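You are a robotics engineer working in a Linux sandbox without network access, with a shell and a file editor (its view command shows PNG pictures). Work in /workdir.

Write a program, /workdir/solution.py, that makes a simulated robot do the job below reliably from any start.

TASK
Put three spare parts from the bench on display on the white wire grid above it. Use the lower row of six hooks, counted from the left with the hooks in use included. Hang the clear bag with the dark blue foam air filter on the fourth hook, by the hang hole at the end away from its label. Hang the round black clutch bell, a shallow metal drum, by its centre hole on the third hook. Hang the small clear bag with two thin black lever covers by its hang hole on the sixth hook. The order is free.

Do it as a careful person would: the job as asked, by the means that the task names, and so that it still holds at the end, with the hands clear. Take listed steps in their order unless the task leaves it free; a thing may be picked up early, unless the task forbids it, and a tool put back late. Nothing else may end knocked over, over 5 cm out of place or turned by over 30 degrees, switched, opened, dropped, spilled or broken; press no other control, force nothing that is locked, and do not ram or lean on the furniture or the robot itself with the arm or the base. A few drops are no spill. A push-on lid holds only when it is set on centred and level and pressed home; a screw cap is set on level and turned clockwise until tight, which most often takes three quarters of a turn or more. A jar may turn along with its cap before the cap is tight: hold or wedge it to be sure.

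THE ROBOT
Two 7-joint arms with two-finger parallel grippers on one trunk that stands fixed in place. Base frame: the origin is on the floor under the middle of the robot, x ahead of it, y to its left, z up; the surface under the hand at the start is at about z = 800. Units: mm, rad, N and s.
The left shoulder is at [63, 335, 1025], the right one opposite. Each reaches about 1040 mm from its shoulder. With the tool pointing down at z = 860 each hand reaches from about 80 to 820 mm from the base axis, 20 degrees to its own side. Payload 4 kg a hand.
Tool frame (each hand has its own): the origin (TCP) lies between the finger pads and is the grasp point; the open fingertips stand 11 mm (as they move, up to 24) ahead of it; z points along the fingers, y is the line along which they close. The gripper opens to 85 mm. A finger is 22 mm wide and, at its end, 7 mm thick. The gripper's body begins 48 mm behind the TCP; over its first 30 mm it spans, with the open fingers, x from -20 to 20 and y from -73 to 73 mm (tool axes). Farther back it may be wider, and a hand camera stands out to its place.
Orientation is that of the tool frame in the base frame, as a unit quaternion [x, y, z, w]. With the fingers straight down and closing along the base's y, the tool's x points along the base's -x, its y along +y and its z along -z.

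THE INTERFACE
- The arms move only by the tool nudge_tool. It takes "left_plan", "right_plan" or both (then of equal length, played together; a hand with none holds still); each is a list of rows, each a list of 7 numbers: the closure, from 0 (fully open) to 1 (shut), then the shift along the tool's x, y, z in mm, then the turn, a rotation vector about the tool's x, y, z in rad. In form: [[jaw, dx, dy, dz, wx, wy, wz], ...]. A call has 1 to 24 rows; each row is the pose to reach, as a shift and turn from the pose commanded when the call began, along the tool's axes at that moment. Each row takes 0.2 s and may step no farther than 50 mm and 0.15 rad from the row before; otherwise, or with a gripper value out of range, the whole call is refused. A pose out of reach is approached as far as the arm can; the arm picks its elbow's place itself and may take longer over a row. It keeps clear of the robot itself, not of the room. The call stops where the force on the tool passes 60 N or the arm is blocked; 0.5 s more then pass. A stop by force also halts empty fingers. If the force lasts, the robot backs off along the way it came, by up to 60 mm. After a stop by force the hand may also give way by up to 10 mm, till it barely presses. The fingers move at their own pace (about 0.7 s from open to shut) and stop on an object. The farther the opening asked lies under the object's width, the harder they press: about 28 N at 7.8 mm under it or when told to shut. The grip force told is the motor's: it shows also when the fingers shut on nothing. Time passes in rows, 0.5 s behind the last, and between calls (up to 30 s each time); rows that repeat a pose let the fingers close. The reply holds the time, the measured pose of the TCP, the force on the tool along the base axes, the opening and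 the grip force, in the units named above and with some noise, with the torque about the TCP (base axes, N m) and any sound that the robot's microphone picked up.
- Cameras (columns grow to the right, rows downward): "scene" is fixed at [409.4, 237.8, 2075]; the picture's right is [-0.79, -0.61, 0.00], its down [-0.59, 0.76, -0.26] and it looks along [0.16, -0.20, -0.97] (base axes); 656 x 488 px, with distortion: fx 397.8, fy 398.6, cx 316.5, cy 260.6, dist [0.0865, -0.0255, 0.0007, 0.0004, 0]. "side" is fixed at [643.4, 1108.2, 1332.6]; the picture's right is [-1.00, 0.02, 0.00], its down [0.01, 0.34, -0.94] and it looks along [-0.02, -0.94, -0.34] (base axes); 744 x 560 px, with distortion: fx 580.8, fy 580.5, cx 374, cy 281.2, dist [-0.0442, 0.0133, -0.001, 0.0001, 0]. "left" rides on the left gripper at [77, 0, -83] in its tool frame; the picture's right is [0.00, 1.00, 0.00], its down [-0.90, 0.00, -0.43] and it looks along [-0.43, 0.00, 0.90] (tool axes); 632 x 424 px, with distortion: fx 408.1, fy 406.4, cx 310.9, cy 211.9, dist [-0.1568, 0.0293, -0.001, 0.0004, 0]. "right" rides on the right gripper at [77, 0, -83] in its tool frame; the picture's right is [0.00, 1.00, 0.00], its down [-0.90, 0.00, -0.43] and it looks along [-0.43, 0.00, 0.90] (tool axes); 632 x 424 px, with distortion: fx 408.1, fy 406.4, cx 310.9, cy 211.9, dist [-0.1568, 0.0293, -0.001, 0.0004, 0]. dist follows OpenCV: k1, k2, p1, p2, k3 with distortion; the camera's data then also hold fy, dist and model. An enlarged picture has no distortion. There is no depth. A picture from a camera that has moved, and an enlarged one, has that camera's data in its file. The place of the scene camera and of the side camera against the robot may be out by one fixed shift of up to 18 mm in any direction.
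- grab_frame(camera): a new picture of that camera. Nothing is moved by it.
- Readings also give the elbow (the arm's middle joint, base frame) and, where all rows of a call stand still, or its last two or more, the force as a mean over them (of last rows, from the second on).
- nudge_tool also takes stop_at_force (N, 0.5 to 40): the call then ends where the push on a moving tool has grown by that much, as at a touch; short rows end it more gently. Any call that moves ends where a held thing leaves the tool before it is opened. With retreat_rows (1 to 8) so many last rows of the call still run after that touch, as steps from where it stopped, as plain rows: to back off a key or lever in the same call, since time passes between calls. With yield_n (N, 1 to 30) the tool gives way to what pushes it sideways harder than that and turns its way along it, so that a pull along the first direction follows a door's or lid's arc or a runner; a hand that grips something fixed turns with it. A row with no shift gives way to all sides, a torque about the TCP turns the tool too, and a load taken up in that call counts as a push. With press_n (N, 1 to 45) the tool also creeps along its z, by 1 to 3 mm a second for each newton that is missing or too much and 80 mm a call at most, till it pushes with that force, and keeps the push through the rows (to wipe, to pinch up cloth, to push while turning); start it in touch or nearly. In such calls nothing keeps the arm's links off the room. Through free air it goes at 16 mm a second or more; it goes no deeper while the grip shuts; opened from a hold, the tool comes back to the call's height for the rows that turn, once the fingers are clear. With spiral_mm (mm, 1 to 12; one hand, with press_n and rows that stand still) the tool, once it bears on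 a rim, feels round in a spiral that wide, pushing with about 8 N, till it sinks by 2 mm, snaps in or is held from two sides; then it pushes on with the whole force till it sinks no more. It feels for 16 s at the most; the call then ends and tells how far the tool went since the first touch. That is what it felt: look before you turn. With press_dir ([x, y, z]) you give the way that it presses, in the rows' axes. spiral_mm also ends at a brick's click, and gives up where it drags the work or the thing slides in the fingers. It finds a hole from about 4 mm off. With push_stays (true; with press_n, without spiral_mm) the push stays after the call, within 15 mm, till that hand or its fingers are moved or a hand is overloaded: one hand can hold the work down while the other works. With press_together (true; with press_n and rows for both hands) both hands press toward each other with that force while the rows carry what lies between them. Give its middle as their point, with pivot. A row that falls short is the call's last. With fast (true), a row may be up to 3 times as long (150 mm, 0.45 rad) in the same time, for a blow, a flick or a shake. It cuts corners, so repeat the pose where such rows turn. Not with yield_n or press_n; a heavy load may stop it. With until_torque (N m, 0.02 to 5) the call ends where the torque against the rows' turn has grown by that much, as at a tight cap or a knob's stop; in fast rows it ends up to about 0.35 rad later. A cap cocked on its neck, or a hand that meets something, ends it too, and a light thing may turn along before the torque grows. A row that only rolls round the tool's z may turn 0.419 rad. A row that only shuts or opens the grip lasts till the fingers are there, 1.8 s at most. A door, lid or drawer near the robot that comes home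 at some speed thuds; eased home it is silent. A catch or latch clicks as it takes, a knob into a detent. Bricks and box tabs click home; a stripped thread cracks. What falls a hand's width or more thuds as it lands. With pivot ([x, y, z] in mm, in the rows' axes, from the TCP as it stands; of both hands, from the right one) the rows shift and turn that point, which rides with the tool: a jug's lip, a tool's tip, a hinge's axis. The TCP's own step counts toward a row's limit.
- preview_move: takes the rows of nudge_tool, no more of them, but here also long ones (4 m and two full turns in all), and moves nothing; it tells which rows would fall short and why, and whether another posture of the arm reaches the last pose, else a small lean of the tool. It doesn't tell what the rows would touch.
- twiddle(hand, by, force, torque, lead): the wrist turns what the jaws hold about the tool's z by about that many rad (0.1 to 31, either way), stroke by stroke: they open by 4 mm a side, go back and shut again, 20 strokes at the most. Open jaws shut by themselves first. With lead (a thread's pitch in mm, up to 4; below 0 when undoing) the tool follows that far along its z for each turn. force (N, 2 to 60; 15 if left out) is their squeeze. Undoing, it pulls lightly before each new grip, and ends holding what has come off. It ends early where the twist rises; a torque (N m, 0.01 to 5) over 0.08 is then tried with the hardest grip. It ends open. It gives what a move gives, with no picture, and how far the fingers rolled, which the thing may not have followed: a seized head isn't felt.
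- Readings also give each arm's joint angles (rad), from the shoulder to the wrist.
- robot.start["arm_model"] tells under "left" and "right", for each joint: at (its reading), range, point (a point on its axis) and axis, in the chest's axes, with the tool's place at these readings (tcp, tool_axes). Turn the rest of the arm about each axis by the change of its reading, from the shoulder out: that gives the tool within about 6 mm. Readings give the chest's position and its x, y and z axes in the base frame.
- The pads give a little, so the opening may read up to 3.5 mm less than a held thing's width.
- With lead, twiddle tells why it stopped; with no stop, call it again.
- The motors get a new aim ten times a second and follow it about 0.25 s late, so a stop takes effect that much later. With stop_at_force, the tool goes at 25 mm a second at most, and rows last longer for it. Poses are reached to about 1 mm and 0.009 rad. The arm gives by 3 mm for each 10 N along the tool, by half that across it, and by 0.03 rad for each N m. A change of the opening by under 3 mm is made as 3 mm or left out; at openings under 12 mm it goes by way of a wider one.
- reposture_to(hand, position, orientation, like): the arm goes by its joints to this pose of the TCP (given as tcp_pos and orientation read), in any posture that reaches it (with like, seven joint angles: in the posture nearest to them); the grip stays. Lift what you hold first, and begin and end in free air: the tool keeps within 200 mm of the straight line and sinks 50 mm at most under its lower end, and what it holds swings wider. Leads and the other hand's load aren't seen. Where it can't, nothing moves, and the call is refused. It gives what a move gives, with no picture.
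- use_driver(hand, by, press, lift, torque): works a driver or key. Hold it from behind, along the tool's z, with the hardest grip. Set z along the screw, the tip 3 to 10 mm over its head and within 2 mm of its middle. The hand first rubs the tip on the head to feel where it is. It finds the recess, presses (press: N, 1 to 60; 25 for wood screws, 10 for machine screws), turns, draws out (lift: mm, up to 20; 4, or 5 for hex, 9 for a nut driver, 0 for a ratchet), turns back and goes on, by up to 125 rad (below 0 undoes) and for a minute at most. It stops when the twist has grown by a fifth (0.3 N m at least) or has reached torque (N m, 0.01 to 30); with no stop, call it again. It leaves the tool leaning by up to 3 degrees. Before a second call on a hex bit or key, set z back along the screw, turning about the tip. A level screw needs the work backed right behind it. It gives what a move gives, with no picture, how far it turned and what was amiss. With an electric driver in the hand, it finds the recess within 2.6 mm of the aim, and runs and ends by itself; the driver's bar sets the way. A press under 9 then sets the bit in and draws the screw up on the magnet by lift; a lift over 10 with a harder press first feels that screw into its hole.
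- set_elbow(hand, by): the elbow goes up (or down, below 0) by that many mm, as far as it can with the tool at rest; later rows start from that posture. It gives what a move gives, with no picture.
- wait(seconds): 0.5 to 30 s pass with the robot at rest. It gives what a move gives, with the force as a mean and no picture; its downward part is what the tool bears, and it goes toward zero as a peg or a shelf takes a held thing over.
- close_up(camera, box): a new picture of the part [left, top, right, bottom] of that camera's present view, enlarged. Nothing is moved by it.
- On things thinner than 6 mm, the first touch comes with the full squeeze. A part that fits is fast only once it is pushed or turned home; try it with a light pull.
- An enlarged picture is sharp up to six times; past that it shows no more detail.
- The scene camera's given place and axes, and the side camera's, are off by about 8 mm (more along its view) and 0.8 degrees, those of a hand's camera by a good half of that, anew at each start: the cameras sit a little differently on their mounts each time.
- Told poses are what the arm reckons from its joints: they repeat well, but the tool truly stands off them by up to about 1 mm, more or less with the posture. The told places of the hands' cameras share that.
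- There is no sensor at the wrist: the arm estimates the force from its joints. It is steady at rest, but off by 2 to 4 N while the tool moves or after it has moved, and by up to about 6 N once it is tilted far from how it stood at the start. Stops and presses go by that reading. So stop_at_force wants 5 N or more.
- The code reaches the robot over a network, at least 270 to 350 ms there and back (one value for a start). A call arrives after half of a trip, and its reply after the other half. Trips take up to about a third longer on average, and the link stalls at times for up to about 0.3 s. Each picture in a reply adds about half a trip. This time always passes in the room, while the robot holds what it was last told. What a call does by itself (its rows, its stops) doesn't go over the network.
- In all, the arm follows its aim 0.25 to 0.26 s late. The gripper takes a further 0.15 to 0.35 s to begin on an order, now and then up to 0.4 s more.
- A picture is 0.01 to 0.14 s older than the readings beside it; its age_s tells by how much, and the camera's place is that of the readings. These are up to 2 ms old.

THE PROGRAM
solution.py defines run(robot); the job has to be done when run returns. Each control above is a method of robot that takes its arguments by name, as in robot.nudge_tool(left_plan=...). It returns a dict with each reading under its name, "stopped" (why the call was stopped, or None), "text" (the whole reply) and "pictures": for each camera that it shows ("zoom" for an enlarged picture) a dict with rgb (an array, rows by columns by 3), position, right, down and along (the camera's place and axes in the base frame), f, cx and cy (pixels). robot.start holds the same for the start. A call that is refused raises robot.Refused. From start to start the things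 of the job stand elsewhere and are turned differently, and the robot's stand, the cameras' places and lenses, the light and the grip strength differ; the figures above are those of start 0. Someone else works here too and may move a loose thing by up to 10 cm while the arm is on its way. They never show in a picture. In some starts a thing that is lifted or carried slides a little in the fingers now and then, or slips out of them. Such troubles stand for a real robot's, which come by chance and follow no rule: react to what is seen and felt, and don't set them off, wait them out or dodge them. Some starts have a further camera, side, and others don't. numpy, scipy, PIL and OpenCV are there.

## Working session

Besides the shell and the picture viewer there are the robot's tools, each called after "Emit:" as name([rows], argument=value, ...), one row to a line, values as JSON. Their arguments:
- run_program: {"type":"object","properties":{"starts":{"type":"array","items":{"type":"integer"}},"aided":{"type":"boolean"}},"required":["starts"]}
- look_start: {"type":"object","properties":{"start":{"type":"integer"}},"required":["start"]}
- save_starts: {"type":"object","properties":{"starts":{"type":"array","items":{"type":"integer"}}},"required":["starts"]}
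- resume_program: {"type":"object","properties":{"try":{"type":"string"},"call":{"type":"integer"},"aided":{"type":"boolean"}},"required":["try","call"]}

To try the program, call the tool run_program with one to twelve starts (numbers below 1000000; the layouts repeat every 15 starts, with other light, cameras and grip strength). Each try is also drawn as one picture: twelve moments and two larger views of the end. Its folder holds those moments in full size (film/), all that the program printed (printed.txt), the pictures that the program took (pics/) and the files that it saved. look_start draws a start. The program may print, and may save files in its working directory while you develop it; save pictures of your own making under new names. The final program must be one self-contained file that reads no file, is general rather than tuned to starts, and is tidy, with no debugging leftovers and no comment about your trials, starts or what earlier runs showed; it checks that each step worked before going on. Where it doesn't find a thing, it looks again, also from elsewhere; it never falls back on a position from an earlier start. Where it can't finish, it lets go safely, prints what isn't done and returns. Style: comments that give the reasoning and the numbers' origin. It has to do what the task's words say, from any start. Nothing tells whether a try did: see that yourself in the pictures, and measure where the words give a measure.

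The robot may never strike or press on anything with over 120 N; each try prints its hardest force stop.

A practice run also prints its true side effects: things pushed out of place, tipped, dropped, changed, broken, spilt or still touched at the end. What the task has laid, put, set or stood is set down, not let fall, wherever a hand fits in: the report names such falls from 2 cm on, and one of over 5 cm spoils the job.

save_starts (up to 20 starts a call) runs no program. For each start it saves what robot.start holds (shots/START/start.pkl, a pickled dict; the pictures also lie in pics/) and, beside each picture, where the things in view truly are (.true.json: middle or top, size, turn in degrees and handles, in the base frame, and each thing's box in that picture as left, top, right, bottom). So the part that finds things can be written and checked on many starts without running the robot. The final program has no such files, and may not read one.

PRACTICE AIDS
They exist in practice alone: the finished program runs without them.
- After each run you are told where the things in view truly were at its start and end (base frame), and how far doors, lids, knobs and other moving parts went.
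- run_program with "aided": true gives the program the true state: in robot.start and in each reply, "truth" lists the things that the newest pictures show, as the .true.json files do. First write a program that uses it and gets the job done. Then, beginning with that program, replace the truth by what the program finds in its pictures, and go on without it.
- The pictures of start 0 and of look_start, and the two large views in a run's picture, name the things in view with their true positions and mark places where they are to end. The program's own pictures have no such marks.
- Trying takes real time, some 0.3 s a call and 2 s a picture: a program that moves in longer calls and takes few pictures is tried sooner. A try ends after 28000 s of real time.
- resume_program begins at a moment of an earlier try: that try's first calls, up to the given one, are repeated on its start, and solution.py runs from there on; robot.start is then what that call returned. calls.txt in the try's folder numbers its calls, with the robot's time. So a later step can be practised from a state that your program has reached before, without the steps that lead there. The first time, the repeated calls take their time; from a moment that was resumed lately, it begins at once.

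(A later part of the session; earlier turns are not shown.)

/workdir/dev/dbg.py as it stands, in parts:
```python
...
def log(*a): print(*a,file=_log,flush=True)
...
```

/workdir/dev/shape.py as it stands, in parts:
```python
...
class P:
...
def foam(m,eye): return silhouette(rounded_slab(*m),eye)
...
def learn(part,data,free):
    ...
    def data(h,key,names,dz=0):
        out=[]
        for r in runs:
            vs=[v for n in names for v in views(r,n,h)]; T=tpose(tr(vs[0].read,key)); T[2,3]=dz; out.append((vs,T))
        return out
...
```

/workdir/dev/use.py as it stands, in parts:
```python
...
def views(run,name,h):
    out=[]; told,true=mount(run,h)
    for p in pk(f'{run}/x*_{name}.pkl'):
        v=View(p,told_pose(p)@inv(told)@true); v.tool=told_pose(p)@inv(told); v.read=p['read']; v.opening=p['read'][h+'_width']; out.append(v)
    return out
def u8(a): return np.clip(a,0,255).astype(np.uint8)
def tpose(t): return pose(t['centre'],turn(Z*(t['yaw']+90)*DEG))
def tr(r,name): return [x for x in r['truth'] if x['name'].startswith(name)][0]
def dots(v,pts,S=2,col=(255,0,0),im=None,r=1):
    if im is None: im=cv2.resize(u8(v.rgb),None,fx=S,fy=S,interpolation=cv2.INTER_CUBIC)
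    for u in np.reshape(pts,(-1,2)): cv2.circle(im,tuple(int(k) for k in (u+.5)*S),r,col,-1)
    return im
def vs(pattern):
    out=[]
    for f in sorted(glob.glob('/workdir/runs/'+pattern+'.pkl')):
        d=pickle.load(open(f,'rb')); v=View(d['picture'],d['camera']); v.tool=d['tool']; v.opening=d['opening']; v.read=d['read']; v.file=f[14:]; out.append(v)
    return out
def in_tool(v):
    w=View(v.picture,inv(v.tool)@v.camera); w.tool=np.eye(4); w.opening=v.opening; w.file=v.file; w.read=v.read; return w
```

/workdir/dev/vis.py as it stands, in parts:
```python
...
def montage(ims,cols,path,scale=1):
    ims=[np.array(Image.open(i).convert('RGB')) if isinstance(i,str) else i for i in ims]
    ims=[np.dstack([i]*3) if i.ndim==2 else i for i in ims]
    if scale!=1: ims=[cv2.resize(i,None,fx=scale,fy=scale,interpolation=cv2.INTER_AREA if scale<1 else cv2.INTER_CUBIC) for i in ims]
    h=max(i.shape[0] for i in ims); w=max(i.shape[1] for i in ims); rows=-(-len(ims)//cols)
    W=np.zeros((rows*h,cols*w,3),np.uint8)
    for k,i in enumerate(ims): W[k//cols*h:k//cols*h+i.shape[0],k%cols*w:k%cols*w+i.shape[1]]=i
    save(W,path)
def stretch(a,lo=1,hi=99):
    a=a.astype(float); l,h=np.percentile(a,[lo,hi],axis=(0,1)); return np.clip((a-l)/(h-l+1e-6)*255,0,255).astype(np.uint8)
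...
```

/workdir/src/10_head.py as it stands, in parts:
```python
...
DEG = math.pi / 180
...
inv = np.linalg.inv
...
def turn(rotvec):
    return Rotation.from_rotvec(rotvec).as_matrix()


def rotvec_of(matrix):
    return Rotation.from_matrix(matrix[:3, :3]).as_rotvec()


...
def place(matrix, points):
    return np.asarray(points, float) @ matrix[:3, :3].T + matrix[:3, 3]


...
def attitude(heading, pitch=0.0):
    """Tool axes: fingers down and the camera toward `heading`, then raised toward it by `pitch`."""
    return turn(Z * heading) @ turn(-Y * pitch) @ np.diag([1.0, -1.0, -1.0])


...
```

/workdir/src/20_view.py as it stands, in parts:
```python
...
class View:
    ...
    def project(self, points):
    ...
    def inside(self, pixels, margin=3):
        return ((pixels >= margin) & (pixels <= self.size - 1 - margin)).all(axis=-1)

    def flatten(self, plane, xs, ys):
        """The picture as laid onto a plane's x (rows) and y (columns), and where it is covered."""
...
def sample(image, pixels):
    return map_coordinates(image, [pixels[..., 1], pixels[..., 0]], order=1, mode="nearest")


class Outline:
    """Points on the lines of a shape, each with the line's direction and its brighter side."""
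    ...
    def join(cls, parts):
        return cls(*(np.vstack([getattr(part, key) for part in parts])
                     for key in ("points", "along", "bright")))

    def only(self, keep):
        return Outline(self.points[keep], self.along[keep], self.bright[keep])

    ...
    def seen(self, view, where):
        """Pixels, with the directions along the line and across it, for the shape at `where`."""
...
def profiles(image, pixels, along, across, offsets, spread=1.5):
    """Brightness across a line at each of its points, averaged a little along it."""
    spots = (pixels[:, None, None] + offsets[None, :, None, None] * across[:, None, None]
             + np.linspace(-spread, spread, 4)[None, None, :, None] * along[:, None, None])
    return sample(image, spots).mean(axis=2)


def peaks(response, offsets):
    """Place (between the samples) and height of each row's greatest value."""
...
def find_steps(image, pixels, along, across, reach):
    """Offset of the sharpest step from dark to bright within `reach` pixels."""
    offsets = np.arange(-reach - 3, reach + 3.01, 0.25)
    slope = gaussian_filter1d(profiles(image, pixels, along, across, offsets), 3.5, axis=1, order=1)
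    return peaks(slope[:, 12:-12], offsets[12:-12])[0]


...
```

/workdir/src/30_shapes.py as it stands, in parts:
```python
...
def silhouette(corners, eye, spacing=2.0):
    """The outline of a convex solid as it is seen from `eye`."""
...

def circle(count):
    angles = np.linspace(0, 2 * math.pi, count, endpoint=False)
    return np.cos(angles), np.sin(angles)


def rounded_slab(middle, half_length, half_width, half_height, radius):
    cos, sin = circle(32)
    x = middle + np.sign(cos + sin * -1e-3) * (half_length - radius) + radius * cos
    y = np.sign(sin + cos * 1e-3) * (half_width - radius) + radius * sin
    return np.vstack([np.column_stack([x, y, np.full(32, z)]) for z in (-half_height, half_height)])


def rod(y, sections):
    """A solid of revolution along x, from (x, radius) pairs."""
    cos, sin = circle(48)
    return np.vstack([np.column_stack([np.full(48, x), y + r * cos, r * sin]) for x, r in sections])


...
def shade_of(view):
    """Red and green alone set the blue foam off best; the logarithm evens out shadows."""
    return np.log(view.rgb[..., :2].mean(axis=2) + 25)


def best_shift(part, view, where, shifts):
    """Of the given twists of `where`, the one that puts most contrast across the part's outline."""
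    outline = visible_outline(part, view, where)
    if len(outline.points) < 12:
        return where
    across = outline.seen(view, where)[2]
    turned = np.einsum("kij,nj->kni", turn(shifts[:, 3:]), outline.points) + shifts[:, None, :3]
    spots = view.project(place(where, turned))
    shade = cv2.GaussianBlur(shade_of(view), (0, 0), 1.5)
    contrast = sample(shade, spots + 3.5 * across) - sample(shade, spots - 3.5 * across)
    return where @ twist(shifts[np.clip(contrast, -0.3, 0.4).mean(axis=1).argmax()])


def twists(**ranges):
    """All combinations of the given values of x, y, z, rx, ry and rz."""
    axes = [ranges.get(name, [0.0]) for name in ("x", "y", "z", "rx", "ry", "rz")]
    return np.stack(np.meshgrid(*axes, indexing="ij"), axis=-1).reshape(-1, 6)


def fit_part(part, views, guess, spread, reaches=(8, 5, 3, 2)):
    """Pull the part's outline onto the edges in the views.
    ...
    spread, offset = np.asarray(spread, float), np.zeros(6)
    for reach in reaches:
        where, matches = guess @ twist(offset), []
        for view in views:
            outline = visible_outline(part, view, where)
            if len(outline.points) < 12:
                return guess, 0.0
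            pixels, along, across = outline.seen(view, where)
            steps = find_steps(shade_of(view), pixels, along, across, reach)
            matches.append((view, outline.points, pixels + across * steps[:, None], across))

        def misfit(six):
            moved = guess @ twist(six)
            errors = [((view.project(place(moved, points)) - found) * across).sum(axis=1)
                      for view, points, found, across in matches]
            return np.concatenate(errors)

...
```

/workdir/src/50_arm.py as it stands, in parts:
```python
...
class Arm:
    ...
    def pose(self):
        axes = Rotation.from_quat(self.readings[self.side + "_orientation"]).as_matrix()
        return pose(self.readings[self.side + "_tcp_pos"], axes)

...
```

```bash
cd /workdir && cat > /tmp/a.py <<'E'
exec(open('/workdir/dev/use.py').read())
ims=[]
for r in ('0','6'):
    V=[v for v in vs(f'007_start{r}/v*_clutch_*') if 'hook' not in v.file]
    for v in V:
        t=tr(v.read,'clutch'); print(v.file,v.read['t'],place(inv(v.tool),t['centre']),t['tilt'],v.opening)
    ims+=[u8(v.rgb) for v in [V[i] for i in (1,2,4,7,8,9)]]
montage(ims,3,f'/workdir/pics/cl.png',0.75)
ims=[]
for r in ('0','6'):
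    V=[v for v in vs(f'007_start{r}/v*_lever_*') if 'hook' not in v.file]
    for v in V:
        t=tr(v.read,'lever'); print(v.file,v.read['t'],place(inv(v.tool),t['centre']),t['tilt'],v.opening)
    ims+=[u8(v.rgb) for v in [V[i] for i in ((0,2,3) if r=='0' else (0,2,4,7,8,9))]]
montage(ims,3,f'/workdir/pics/le.png',0.75)
E
python3 /tmp/a.py
```

```text
007_start0/v027_clutch_over.pkl 138.4 [-0.48 -0.15 68.67] 0 42.1
007_start0/v028_clutch_down.pkl 147.2 [-0.52  0.22 16.67] 0 42.1
007_start0/v029_clutch_held.pkl 149.3 [-0.15  0.08 16.53] 0 21.4
007_start0/v030_clutch_held.pkl 151.2 [ 0.54  0.21 16.45] 0 21.4
007_start0/v031_clutch_held.pkl 153.7 [-0.11  0.3  15.8 ] 0 21.4
007_start0/v032_clutch_held.pkl 164.9 [-0.03  0.33 16.67] 0 21.4
007_start0/v033_clutch_held.pkl 172.6 [-3.48 -0.28 21.34] 64 21.1
007_start0/v034_clutch_held.pkl 175.5 [-2.96  0.24 21.03] 65 21.1
007_start0/v035_clutch_heldz.pkl 175.5 [-3.16  0.36 21.09] 65 21.1
007_start0/v036_clutch_held.pkl 186.0 [-4.28  0.   25.52] 1 21.1
007_start6/v027_clutch_over.pkl 143.9 [ 0.15 -0.45 68.42] 0 42.4
007_start6/v028_clutch_down.pkl 153.1 [ 0.59 -0.22 15.73] 0 42.4
007_start6/v029_clutch_held.pkl 155.2 [ 0.55 -0.1  15.59] 0 21.2
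007_start6/v030_clutch_held.pkl 157.2 [ 0.1   0.48 15.42] 0 21.2
007_start6/v031_clutch_held.pkl 159.7 [ 0.81  0.32 17.21] 0 21.2
007_start6/v032_clutch_held.pkl 171.0 [ 0.7   0.31 16.1 ] 0 21.2
007_start6/v033_clutch_held.pkl 177.2 [ 0.46 -0.21 16.2 ] 65 21.2
007_start6/v034_clutch_held.pkl 179.4 [ 0.38  0.43 16.14] 65 21.2
007_start6/v035_clutch_heldz.pkl 179.4 [ 0.39  0.   16.14] 65 21.2
007_start6/v036_clutch_held.pkl 188.4 [-0.32  0.67 15.86] 0 21.2
007_start0/v045_lever_over.pkl 235.1 [ 0.1  -1.59 73.02] 0 60.1
007_start0/v046_lever_down.pkl 243.7 [-0.16 -2.61 23.79] 0 60.5
007_start0/v047_lever_held.pkl 246.5 [-0.85 -1.39 23.76] 0 40.2
007_start0/v048_lever_held.pkl 248.2 [-0.94 -1.71 23.97] 0 40.2
007_start0/v049_lever_held.pkl 251.0 [  4.68  20.22 236.19] 3 28.1
007_start0/v050_lever_held.pkl 262.3 [  5.29  18.94 243.18] 0 0.0
007_start0/v051_lever_held.pkl 268.7 [-497.64 -127.59 -204.97] 0 0.0
007_start0/v052_lever_held.pkl 270.8 [-498.56 -124.25 -344.14] 0 0.0
007_start0/v053_lever_heldz.pkl 270.8 [-498.52 -123.95 -344.35] 0 0.0
007_start0/v054_lever_held.pkl 279.2 [  2.88  18.01 242.9 ] 0 0.0
007_start6/v045_lever_over.pkl 247.7 [-0.42 -0.18 72.65] 0 60.4
007_start6/v046_lever_down.pkl 256.7 [-0.04 -0.23 23.22] 0 60.4
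007_start6/v047_lever_held.pkl 259.1 [-0.02 -0.27 23.48] 0 40.0
007_start6/v048_lever_held.pkl 261.0 [-0.35 -0.88 23.04] 0 40.0
007_start6/v049_lever_held.pkl 263.5 [-0.22 -0.25 23.32] 1 40.0
007_start6/v050_lever_held.pkl 274.8 [-0.22 -0.12 23.01] 1 40.0
007_start6/v051_lever_held.pkl 287.7 [-1.54  0.99 22.92] 65 40.0
007_start6/v052_lever_held.pkl 289.8 [-1.33  1.43 22.47] 65 40.0
007_start6/v053_lever_heldz.pkl 289.8 [-1.53  1.46 22.77] 65 40.0
007_start6/v054_lever_held.pkl 304.7 [-0.63 -0.66 22.97] 0 40.0
```

View /workdir/pics/cl.png

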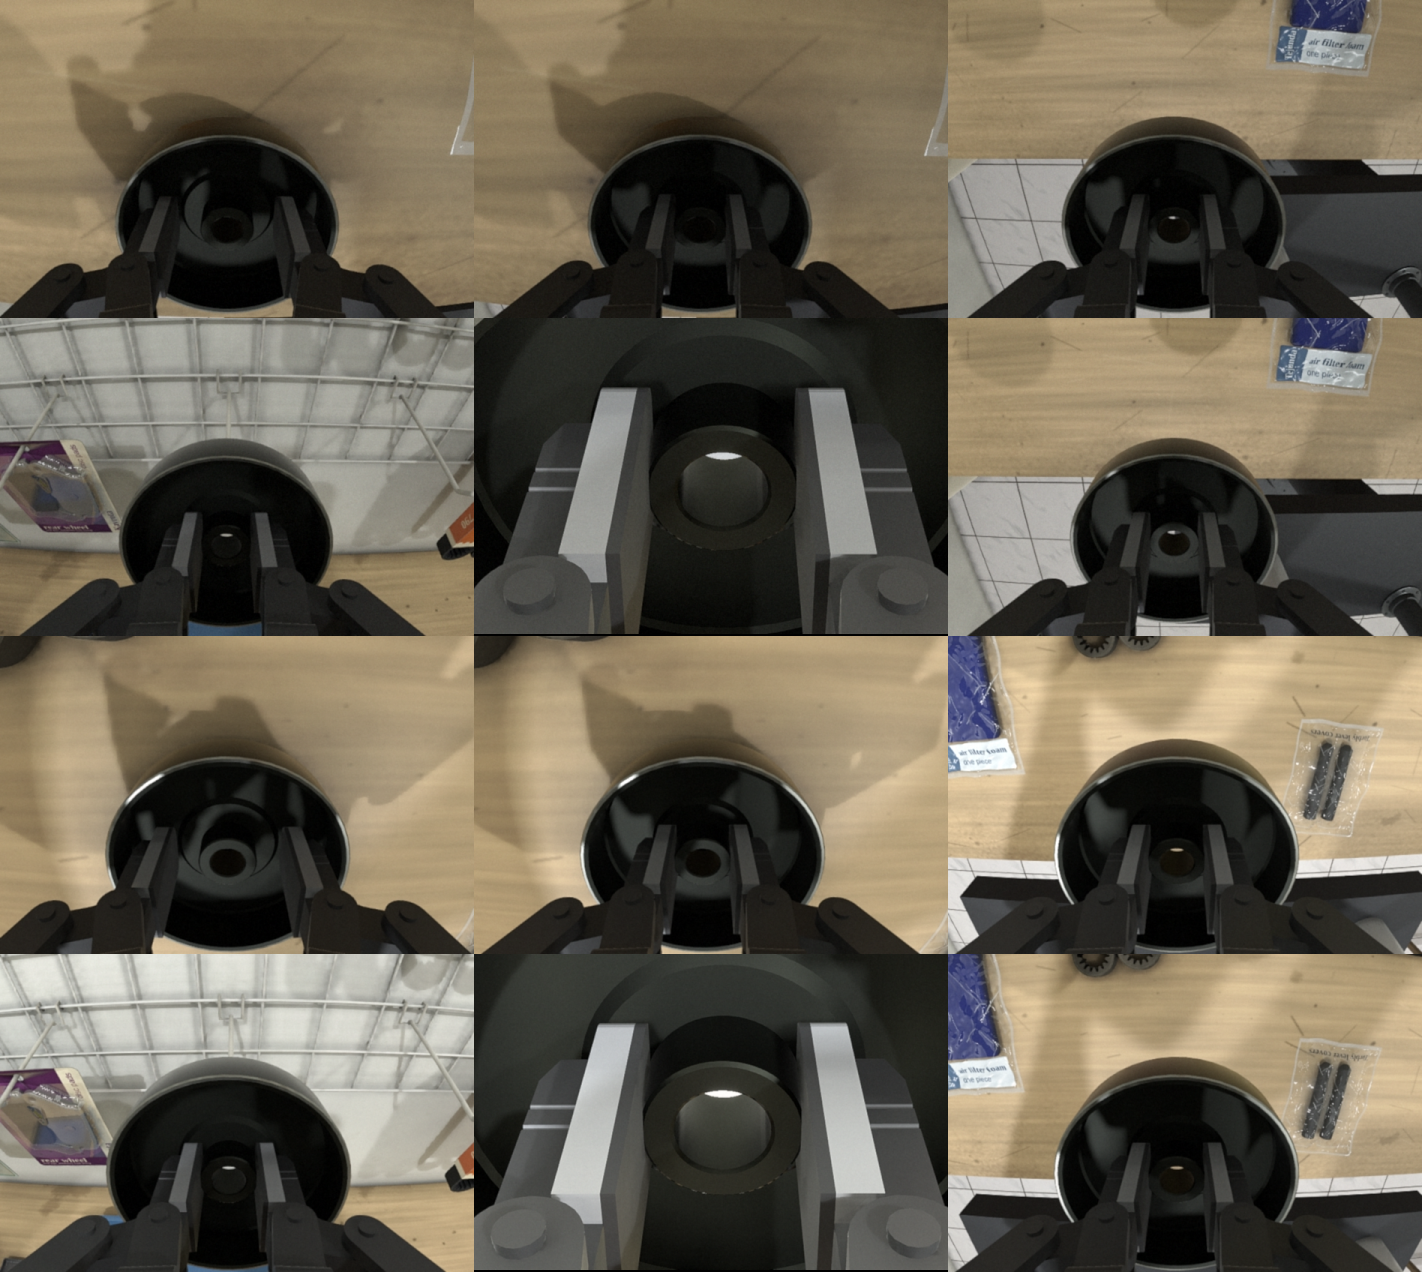

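View /workdir/pics/le.png

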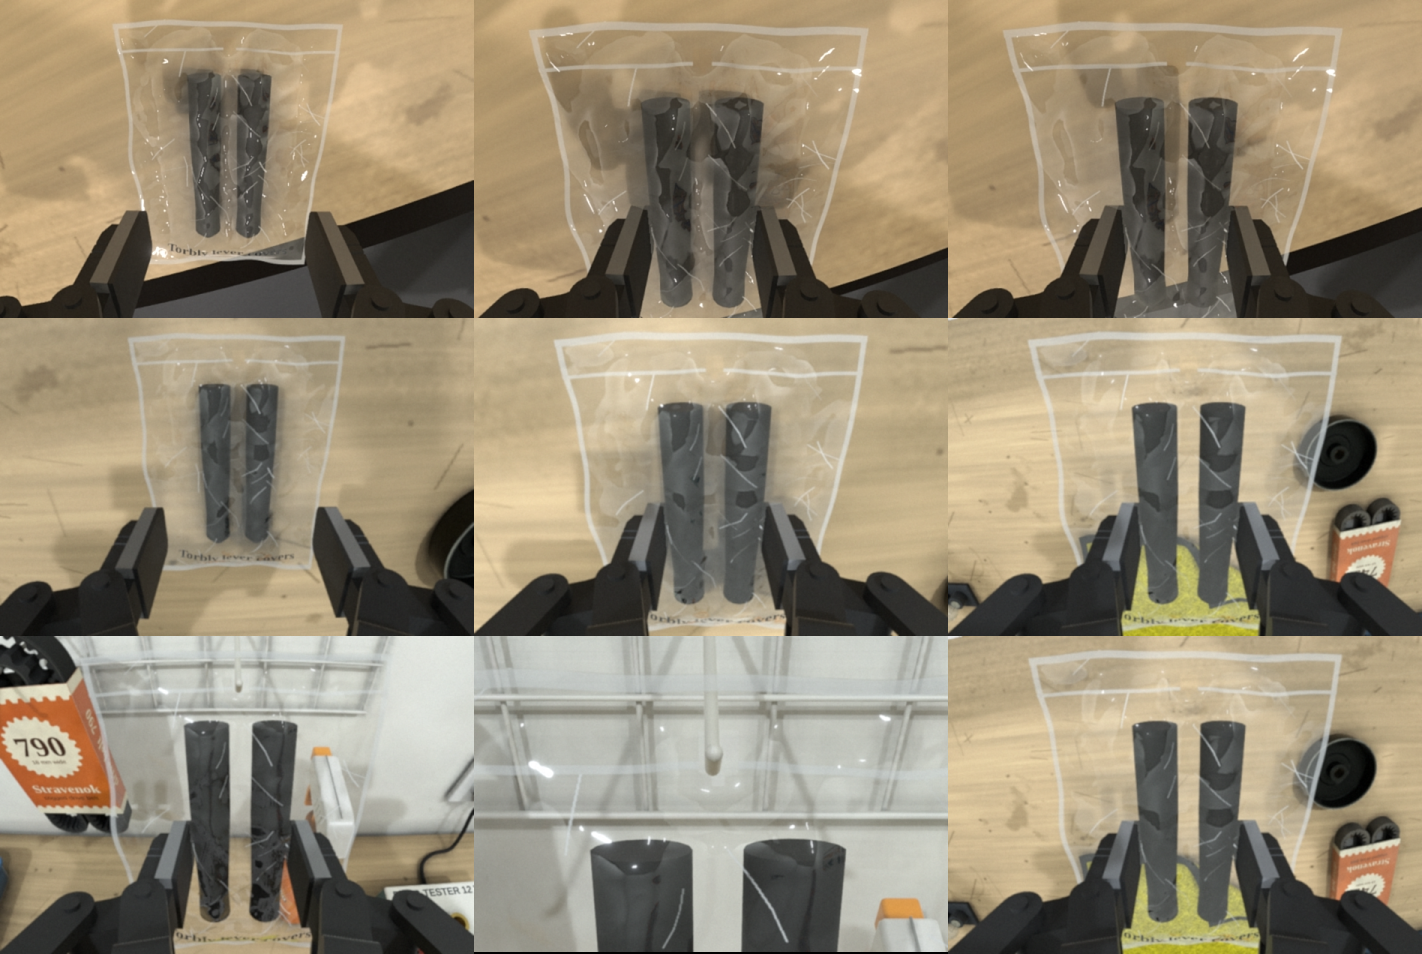

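```bash
cd /workdir && cat > /tmp/a.py <<'E'
exec(open('/workdir/dev/use.py').read())
ims=[]
for r,k in (('0','air'),('6','clutch'),('6','lever')):
    V=vs(f'007_start{r}/v*_{k}_hookz')
    print([v.focal[0]/408 for v in V],V[0].size)
    for v in V: ims.append(stretch(v.grey))
    for v in V:
        b=cv2.GaussianBlur(v.rgb,(0,0),2.5); y=np.log((b[...,0]+b[...,1])/2/b[...,2]); ims.append(u8((y-np.median(y))*1500+100))
montage(ims,4,f'/workdir/pics/hz.png',0.55)
E
python3 /tmp/a.py
```

```text
[np.float64(3.433578431372549), np.float64(3.3605392156862743), np.float64(3.5526960784313726), np.float64(3.4098039215686278)] [632 421]
[np.float64(3.3249999999999997), np.float64(3.2205882352941178), np.float64(3.512990196078431), np.float64(3.350245098039216)] [632 421]
[np.float64(3.2708333333333335), np.float64(3.3000000000000003), np.float64(3.5355392156862746), np.float64(3.3941176470588235)] [632 421]
```

View /workdir/pics/hz.png

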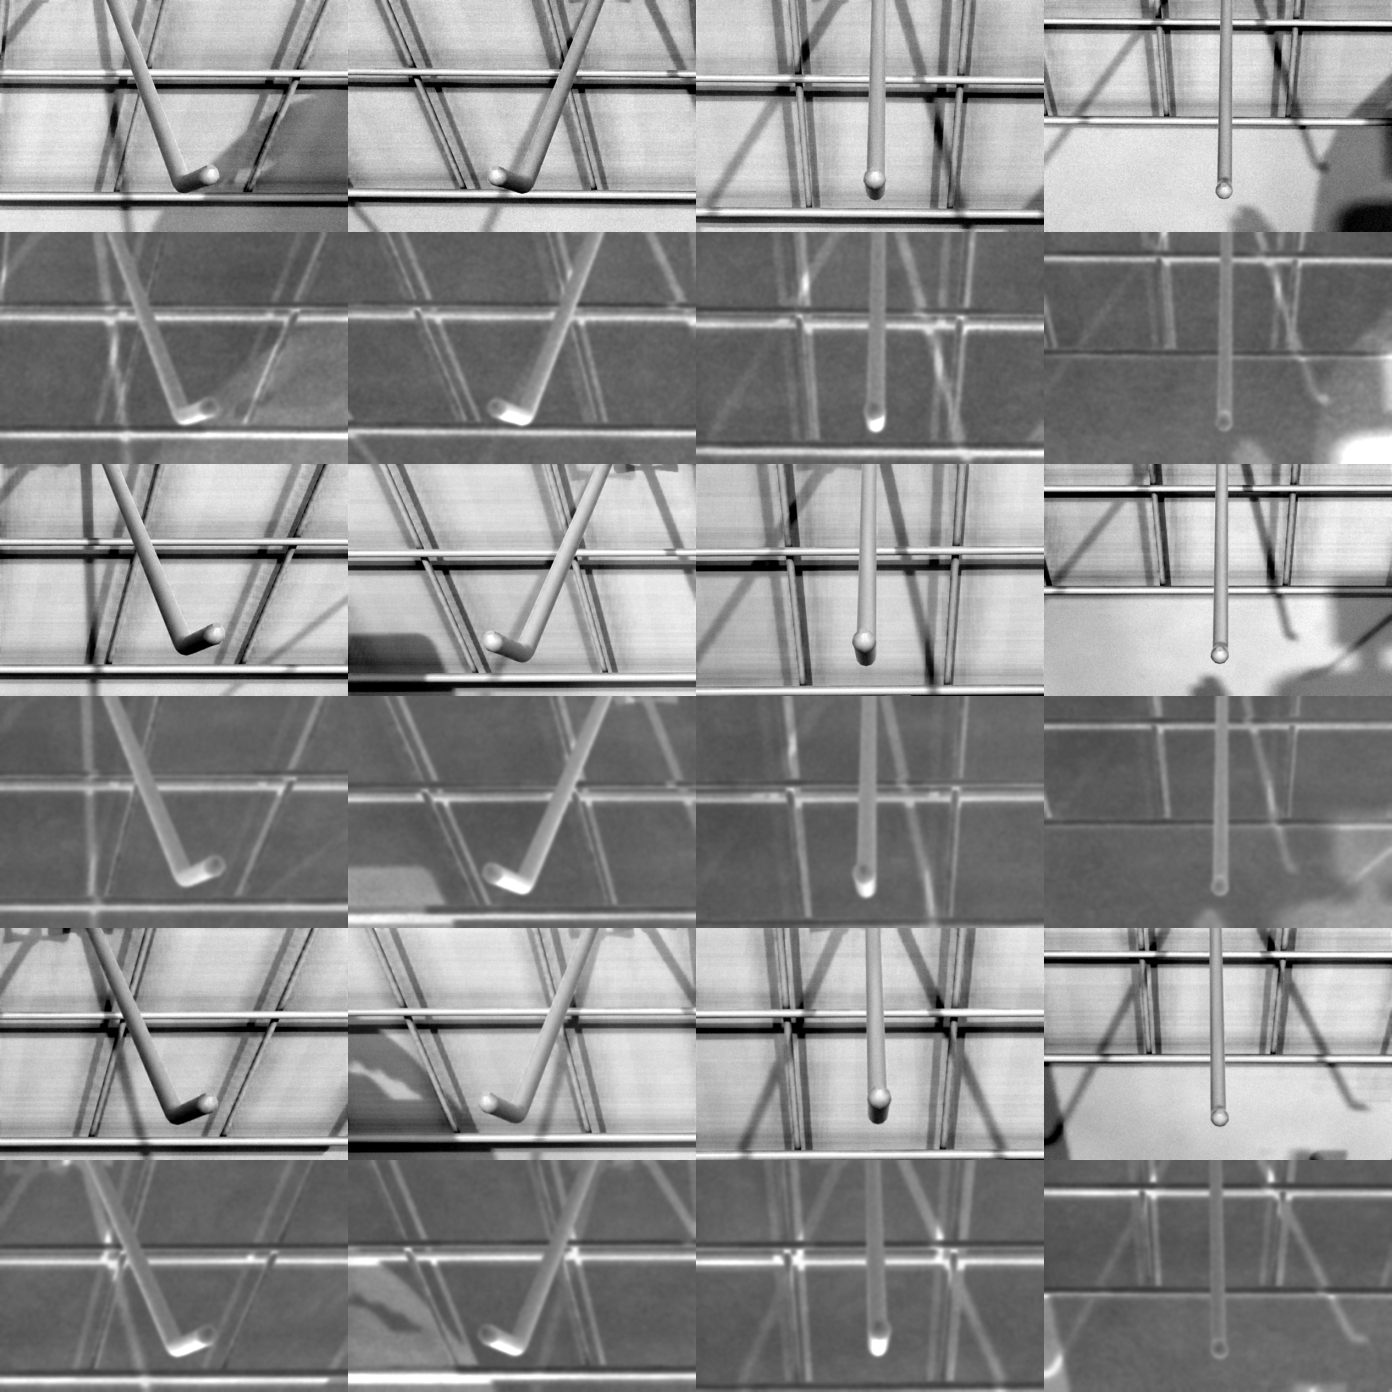

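```bash
cd /workdir && cat dev/shape.py && cat > dev/hookshape.py <<'E'
exec(open('/workdir/dev/use.py').read())
def sphere(c,r,n=300):
    k=np.arange(n)+.5; z=1-2*k/n; a=k*2.399963; s=np.sqrt(1-z*z)
    return np.array(c)+r*np.column_stack([s*np.cos(a),s*np.sin(a),z])
def union(solids,eye,sp):
    O=[silhouette(s,eye,sp) for s in solids]; out=[]
    for i,o in enumerate(O):
        hid=np.zeros(len(o.points),bool)
        for j,p in enumerate(O):
            if i!=j: hid|=(((o.points[:,None]-p.points)*p.bright).sum(-1)<-0.03).all(1)
        out.append(o.only(~hid))
    return out
def model(p):
    r,dx,dz,rb=p; tip=[-dx,0,dz]; N=1500
    return [np.vstack([sphere([0,0,0],r,N),sphere([70,0,0],r,N)]),np.vstack([sphere([0,0,0],r,N),sphere(tip,r,N)]),sphere(tip,rb,N)]
def steps(v,pix,al,ac,reach):
    off=np.arange(-reach-3,reach+3.01,.25)
    sl=gaussian_filter1d(profiles(v.grey,pix,al,ac,off),4,axis=1,order=1)
    sl=np.maximum(sl,-.6*sl)
    return peaks(sl[:,12:-12],off[12:-12])
sets=[]
for r in '06':
    for k,n in(('clutch','third'),('air','fourth'),('lever','sixth')):
        V=vs(f'007_start{r}/v*_{k}_hookz'); H=np.array(tr(V[0].read,n)['top'])+[-48.5,0,-1.8] if any(x['name'].startswith(n) for x in V[0].read['truth']) else None
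        sets.append([V,H,H.copy(),0.,0.])
p=np.array([1.8,10,9,2.1]); ims=[]
for s in sets:
    V,H=s[:2]; g=twists(x=np.arange(-6,6.1,.5),y=np.arange(-4,4.1,.4),z=np.arange(-5,5.1,.4))[:,:3]; sc=0
    for v in V:
        o=Outline.join(union(model(p),v.eye-H,1.)); o=o.only(o.points[:,0]<35); pix,al,ac=o.seen(v,pose(H))
        b=cv2.GaussianBlur(v.rgb,(0,0),2); y=np.log((b[...,0]+b[...,1])/2/b[...,2])
        sp=v.project(H+o.points+g[:,None]); sc=sc+np.clip(sample(y,sp-4*ac)-sample(y,sp+4*ac),-.04,.04).mean(1)
    s[2]=H+g[sc.argmax()]; print(s[2]-H,sc.max()/4)
for it,reach in enumerate((6,4,3,3,3)):
    M=[]
    for i,s in enumerate(sets):
        W=pose(s[2],turn([0,s[3],s[4]]))
        for v in s[0]:
            for j,o in enumerate(union(model(p),place(inv(W),v.eye),.5)):
                o=o.only((o.points[:,0]<45)&v.inside(v.project(place(W,o.points)),10))
                if not len(o.points): continue
                pix,al,ac=o.seen(v,W); d,h=steps(v,pix,al,ac,reach)
                tip=np.array([-p[1],0,p[2]]); t=np.clip(o.points@tip/(tip@tip),0,1)*(j>0)
                M.append((i,v,j,o,t,pix+ac*d[:,None],ac))
    def res(x,split=False):
        q=x[:4]; out=[]
        for i,v,j,o,t,f,ac in M:
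            e=x[4+5*i:9+5*i]; W=pose(e[:3],turn([0,e[3],e[4]]))
            P=o.points+o.bright*((q[3]-p[3]) if j==2 else q[0]-p[0])+t[:,None]*[p[1]-q[1],0,q[2]-p[2]]
            out.append(((v.project(place(W,P))-f)*ac).sum(1))
        return out if split else np.concatenate(out)
    x=least_squares(res,np.r_[p,np.concatenate([[*s[2],s[3],s[4]] for s in sets])],loss='cauchy',f_scale=.7,x_scale='jac').x
    e=res(x); p=x[:4]
    for i,s in enumerate(sets): s[2]=x[4+5*i:7+5*i]; s[3],s[4]=x[7+5*i:9+5*i]
    print(p,np.median(abs(e)),np.mean(abs(e)<1.5))
for s in sets:
    print(s[2]-s[1],s[3]/DEG,s[4]/DEG)
for s in sets[1],sets[5]:
    W=pose(s[2],turn([0,s[3],s[4]]))
    for v in s[0]:
        o=Outline.join(union(model(p),place(inv(W),v.eye),.7)); c=v.project(s[2]+[-5,0,4]).astype(int)*3
        im=dots(v,o.seen(v,W)[0],3,im=cv2.resize(stretch(v.rgb),None,fx=3,fy=3)); im=np.pad(im,((200,200),(200,200),(0,0))); ims.append(im[c[1]+20:c[1]+370,c[0]+25:c[0]+375])
montage(ims,4,'/workdir/pics/hf.png')
E
time python3 dev/hookshape.py
```

```text
exec(open('/workdir/dev/use.py').read())
class P:
    def __init__(s,f,m): s.f=f; s.m=np.array(m,float)
    def outline(s,eye): return s.f(s.m,eye)
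def foam(m,eye): return silhouette(rounded_slab(*m),eye)
def covers(m,eye): return Outline.join([silhouette(rod(y,[(m[0],m[3]),(m[1],m[3]),(m[2],m[4])]),eye) for y in m[5:7]])
def bell(m,eye):
    c,s=circle(120); o=np.column_stack([c,s,0*c]); return Outline(o*m[0]+[0,0,m[1]],np.column_stack([-s,c,0*c]),o)
def learn(part,data,free):
    # data: list of (views, true pose)
    for it in range(4):
        obs=[]
        for vs,T in data:
            for v in vs:
                W,q=fit_part(part,[v],T,[1.5,1.5,.7,.003,.003,.01]); obs.append((v,T,W,q))
        # linearise: edge offsets against parameter changes
        rows=[];rhs=[];n=len(obs);k=len(part.m)
        for i,(v,T,W,q) in enumerate(obs):
            ol=visible_outline(part,v,W); px,al,ac=ol.seen(v,W); st=find_steps(shade_of(v),px,al,ac,2.5); J=np.zeros((len(px),k+6*n))
            for j in free:
                m=part.m.copy(); m[j]+=.3; o2=part.f(m,place(inv(W),v.eye)); p2,a2,c2=o2.seen(v,W)
                nn=np.linalg.norm(px[:,None]-p2[None],axis=2).argmin(1); J[:,j]=((p2[nn]-px)*unit(c2[nn]+ac)).sum(1)/.3
            for j in range(6):
                e=np.eye(6)[j]*(.1 if j<3 else .001); J[:,k+6*i+j]=((v.project(place(W@twist(e),ol.points))-px)*ac).sum(1)/e[j]
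            w=1/np.sqrt(1+(st/.6)**2)/1.5; rows.append(J*w[:,None]); rhs.append(st*w)
            d=inv(T)@W; sg=np.array([.8,.8,.7,.003,.003,.008]); Jp=np.zeros((6,k+6*n)); Jp[:,k+6*i:k+6*i+6]=np.diag(1/sg); rows.append(Jp); rhs.append(-np.r_[d[:3,3],rotvec_of(d)]/sg)
        Jp=np.zeros((k,k+6*n)); Jp[:,:k]=np.eye(k)/2; rows.append(Jp); rhs.append(np.zeros(k))
        x=np.linalg.lstsq(np.vstack(rows),np.concatenate(rhs),rcond=None)[0]; part.m=part.m+x[:k]; print(part.m,np.mean([o[3] for o in obs]))
    for v,T,W,q in obs: d=inv(T)@W; print('   ',os.path.basename(v.picture['file']),d[:3,3],rotvec_of(d)/DEG,round(q,2))
if __name__=='__main__':
    runs=[f'/workdir/runs/006_start{s}' for s in(0,3,6,8)]
    def data(h,key,names,dz=0):
        out=[]
        for r in runs:
            vs=[v for n in names for v in views(r,n,h)]; T=tpose(tr(vs[0].read,key)); T[2,3]=dz; out.append((vs,T))
        return out
    learn(P(foam,[1,65,39,8,5]),data('left','air',['filter_*[pr]'],808.4),range(5))
    learn(P(covers,[47.5,-41,-48,7.5,2,12,-11]),data('right','lever',['lever_*[pr]'],808),range(7))
    learn(P(bell,[42,12]),data('left','clutch',['bell'],812),[0])
[ 0.  -1.2 -1.4] 0.03232316
[-0.5 -1.2 -1.4] 0.027555386
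[ 0.  -2.4 -0.6] 0.02266221
[-0.5 -0.8 -1. ] 0.032247014
[ 0.  -0.8 -1.4] 0.02846375
[0.5 0.8 0.6] 0.021493638
[1.69 9.5  9.11 1.85] 0.5971667958322497 0.8717449069973428
[1.69 9.55 9.18 1.84] 0.593603018704603 0.8852806212495588
[1.69 9.56 9.2  1.84] 0.5882386714800832 0.8912429378531074
[1.69 9.57 9.21 1.84] 0.5870318688279104 0.8921880523153057
[1.69 9.56 9.21 1.84] 0.5871568538931217 0.891500265064499
[-0.67 -1.01 -1.32] 0.03950340176694557 -0.1553875581744435
[-1.13 -0.96 -1.17] 0.25621330148358074 -0.14851975520936778
[-0.18 -2.47 -0.82] 0.02558630261842146 -0.14727535335073857
[-1.15 -0.67 -0.93] -0.021233302584935873 -0.23533769951837322
[-0.81 -0.75 -1.32] 0.022068181671831135 -0.1069251807475544
[0.25 0.66 0.55] -0.1518720535277877 -0.1311412799054268
real	0m9.748s
user	0m13.596s
sys	0m0.304s
```

View /workdir/pics/hf.png

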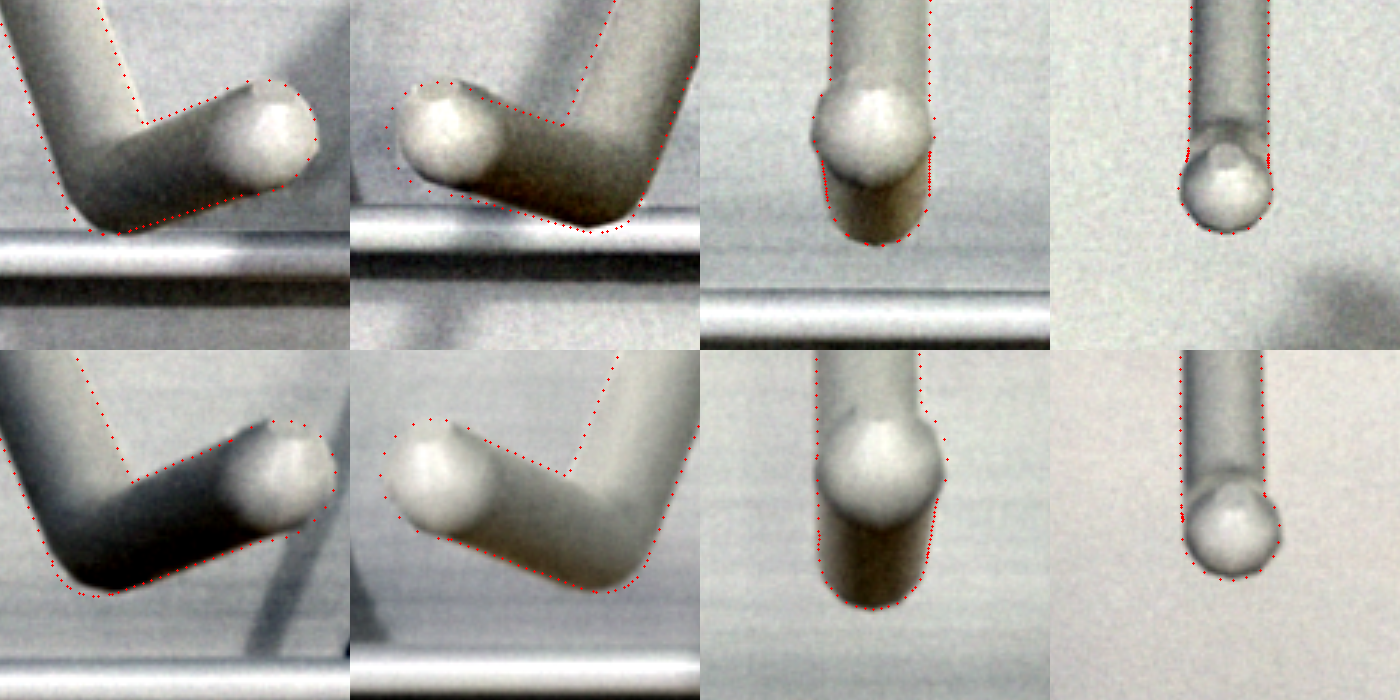

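```bash
cd /workdir && python3 - <<'E'
s=open('src/30_shapes.py').read()
a=s.index('def rounded_slab'); b=s.index('def rod')
s=s[:a]+'''def ball(centre, radius, count=600):
    """Points spread evenly over a sphere, along a golden-angle spiral."""
    k = np.arange(count) + 0.5
    z = 1 - 2 * k / count
    around = np.sqrt(1 - z * z)
    return centre + radius * np.column_stack([around * np.cos(2.399963 * k), around * np.sin(2.399963 * k), z])


def rounded_box(middle, half_sizes, radius):
    corner = ball(0, radius)
    return middle + corner + np.sign(corner) * (np.array(half_sizes) - radius)


'''+s[b:]
a=s.index('def circle')
s=s[:a]+'''def joint_outline(solids, eye, spacing=2.0):
    """The outline of several convex solids, without the lines where they overlap."""
    outlines, kept = [silhouette(solid, eye, spacing) for solid in solids], []
    for outline in outlines:
        hidden = np.zeros(len(outline.points), bool)
        for other in outlines:
            if other is not outline:
                beyond = ((outline.points[:, None] - other.points) * other.bright).sum(axis=2)
                hidden |= (beyond < -0.03).all(axis=1)
        kept.append(outline.only(~hidden))
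    return Outline.join(kept)


'''+s[a:]
s=s.replace("steps = find_steps(shade_of(view), pixels","steps = find_steps(shade_of(view), pixels")
s=s.replace('''    """Red and green alone set the blue foam off best; the logarithm evens out shadows."""
    return np.log(view.rgb[..., :2].mean(axis=2) + 25)''','''    """Red and green alone set the blue foam off best."""
    return view.rgb[..., :2].mean(axis=2)''')
s=s.replace("cv2.GaussianBlur(shade_of(view), (0, 0), 1.5)","cv2.GaussianBlur(np.log(shade_of(view) + 25), (0, 0), 1.5)")
open('src/30_shapes.py','w').write(s)
s=open('dev/shape.py').read()
s=s.replace("def foam(m,eye): return silhouette(rounded_slab(*m),eye)","def foam(m,eye): return silhouette(rounded_box([m[0],0,0],m[1:4],m[4]),eye)")
s=s.replace("def covers(m,eye): return Outline.join([silhouette(rod(y,[(m[0],m[3]),(m[1],m[3]),(m[2],m[4])]),eye) for y in m[5:7]])",
"def covers(m,eye): return joint_outline([rod(y,[(m[0],m[3]),(m[1],m[7]),(m[2],m[4]),((m[1]+m[2])/2,m[8]),(0,m[9])]) for y in (m[5],-m[5])],eye)")
s=s[:s.index("    learn(P(foam")]+'''    learn(P(foam,[2,65.3,39.5,8,6]),data('left','air',['filter_*[pr]'],808.4),range(5))
    D=data('right','lever',['lever_*[pr]'],808)
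    for v in vs('007_start[06]/v04[5-7]_lever*'):
        T=tpose(tr(v.read,'lever')); v.picture['file']=v.file; D.append(([v],T))
    learn(P(covers,[47.5,-42,-47.5,7.8,3,12,0,7,6,7.6]),D,[0,2,3,4,5,7,8,9])
'''
open('dev/shape.py','w').write(s)
E
time python3 dev/shape.py
```

```text
[ 1.95 65.78 39.84  7.7   6.48] 0.9036439884384758
[ 1.96 65.86 39.91  7.61  6.66] 0.9140306542705605
[ 1.97 65.89 39.93  7.57  6.72] 0.918968889592768
[ 1.96 65.9  39.94  7.55  6.73] 0.9172996956850921
    x11_filter_top.pkl [-0.43 -0.51 -0.44] [-0.04  0.05 -0.05] 0.94
    x12_filter_near.pkl [ 0.14 -0.43 -0.15] [ 0.01 -0.02  0.  ] 0.91
    x11_filter_top.pkl [ 0.08 -0.72  0.53] [-0.04  0.1   0.34] 0.78
    x12_filter_near.pkl [ 0.26 -0.74  0.27] [-0.02  0.02  0.34] 0.96
    x11_filter_top.pkl [-0.36 -0.2  -0.63] [-0.02  0.01 -0.03] 0.97
    x12_filter_near.pkl [-0.39 -0.26  0.07] [ 0.01  0.   -0.01] 0.89
    x11_filter_top.pkl [ 0.3  -0.58  0.2 ] [-0.04  0.03  0.01] 0.94
    x12_filter_near.pkl [ 0.37 -0.3   0.16] [-0.06 -0.09  0.07] 0.94
[ 47.59 -42.   -46.64   7.95   3.57  11.99   0.     6.94   6.02   7.57] 0.7749884753370644
[ 47.61 -42.   -46.46   7.98   3.7   11.98   0.     6.89   6.     7.56] 0.8026338359345891
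[ 47.55 -42.   -46.52   7.99   3.7   11.98   0.     6.87   6.01   7.55] 0.8095223319843429
[ 47.49 -42.   -46.6    8.     3.68  11.98   0.     6.85   6.04   7.56] 0.8114467971037785
    x15_lever_top.pkl [ 1.04 -0.03  0.56] [-0.01  0.02 -0.37] 0.94
    x16_lever_near.pkl [ 0.69 -0.35  0.04] [-0.03 -0.1  -0.33] 0.8
    x15_lever_top.pkl [ 0.08  1.51 -0.23] [-0.02 -0.02  0.04] 0.88
    x16_lever_near.pkl [-0.25  1.19 -0.22] [-0.   -0.06  0.  ] 0.81
    x15_lever_top.pkl [-1.11 -0.72  0.04] [ 0.   -0.    0.15] 0.91
    x16_lever_near.pkl [-1.49 -0.63  0.12] [-0.01 -0.13  0.12] 0.79
    x15_lever_top.pkl [-0.21  0.8   0.24] [-0.    0.01  0.46] 0.89
    x16_lever_near.pkl [-0.63  0.75  0.42] [ 0.02 -0.05  0.56] 0.82
    v045_lever_over.pkl [ 0.6  -1.19 -0.04] [-0.02  0.05 -0.36] 0.82
    v046_lever_down.pkl [ 0.63 -1.79  0.13] [-0.01  0.14 -0.23] 0.71
    v047_lever_held.pkl [ 1.25 -1.4   0.05] [ 0.    0.16 -0.22] 0.66
    v045_lever_over.pkl [-0.46  0.09 -0.21] [-0.02 -0.09  0.17] 0.84
    v046_lever_down.pkl [-0.39  0.   -0.44] [ 0.02 -0.1   0.24] 0.75
    v047_lever_held.pkl [-0.51 -0.29 -0.44] [-0.02 -0.09  0.1 ] 0.74
real	0m8.743s
user	0m9.003s
sys	0m0.709s
```

```bash
cd /workdir && cat > /tmp/a.py <<'E'
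exec(open('/workdir/dev/shape.py').read().split("if __name__")[0])
F=P(foam,[2,65.9,39.95,7.55,6.7]); C=P(covers,[47.5,-42,-46.6,8,3.7,12,0,6.85,6.04,7.42])
runs=[f'/workdir/runs/006_start{s}' for s in(0,3,6,8)]
ims=[]
def flat(v,W,x0,S=12):
    im,ok=v.flatten(W,x0+np.arange(15,-15,-1/S),np.arange(15,-15,-1/S)); return im
def show(im):
    im=stretch(im.mean(2) if im.ndim==3 else im); im=np.dstack([im]*3)
    for k in range(0,360,60): im[k,:8]=im[:8,k]=(255,0,0)
    im[180,:20]=im[:20,180]=(0,255,0); return im
for part,h,key,n,x0 in((F,'left','air','filter',98),(C,'right','lever','lever',58)):
    acc=[]
    for r in runs:
        V=views(r,n+'_*[pr]',h); T=tpose(tr(V[0].read,key)); T[2,3]=808
        W,q=fit_part(part,V,T,[1.5,1.5,.5,.003,.003,.01])
        Hs=views(r,n+'_hole',h); print(len(Hs),q,[v.focal[0] for v in Hs])
        a=np.mean([flat(v,W,x0) for v in Hs+V[1:]],0); ims.append(show(a))
for v in [in_tool(v) for v in vs('007_start[06]/v04[678]_lever*')+vs('007_start6/v0[45][94]_lever*')]:
    W,q=fit_part(C,[v],pose([0,0,23],attitude(0)),[2,2,2,.02,.02,.02]); print(v.file,W[:3,3],rotvec_of(inv(pose([0,0,0],attitude(0)))@W)/DEG,q)
    ims.append(show(flat(v,W,58)))
montage(ims,4,'/workdir/pics/holes.png')
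E
python3 /tmp/a.py
```

```text
1 0.921832884097035 [np.float64(1208.9)]
1 0.8709677419354839 [np.float64(1208.9)]
1 0.9243243243243243 [np.float64(1208.9)]
1 0.9426229508196722 [np.float64(1208.9)]
1 0.8105726872246696 [np.float64(1208.9)]
1 0.8039647577092511 [np.float64(1208.9)]
1 0.8307692307692308 [np.float64(1208.9)]
1 0.8483516483516483 [np.float64(1208.9)]
007_start0/v046_lever_down.pkl [ 0.52 -0.82 23.64] [-0.09 -0.17  0.03] 0.6681222707423581
007_start0/v047_lever_held.pkl [ 0.42 -0.01 23.79] [ 0.32  0.12 -0.07] 0.6710526315789473
007_start0/v048_lever_held.pkl [ 0.4  -0.05 23.88] [-0.22  0.04 -0.08] 0.65
007_start6/v046_lever_down.pkl [-0.39 -0.21 23.66] [ 0.1  -0.36  0.48] 0.6842105263157895
007_start6/v047_lever_held.pkl [-0.51  0.04 23.99] [-0.04 -0.24  0.33] 0.6886792452830188
007_start6/v048_lever_held.pkl [-0.54 -0.   24.04] [ 0.01 -0.26  0.28] 0.705607476635514
007_start6/v044_lever_hookz.pkl [ 0.39 -0.78 24.23] [ 1.73  1.83 -1.03] 0.3855421686746988
007_start6/v049_lever_held.pkl [-0.55 -0.02 24.03] [-0.05 -0.24  0.22] 0.7162790697674418
007_start6/v054_lever_held.pkl [-0.75 -0.03 24.08] [-0.08 -0.16  0.12] 0.7230046948356808
```

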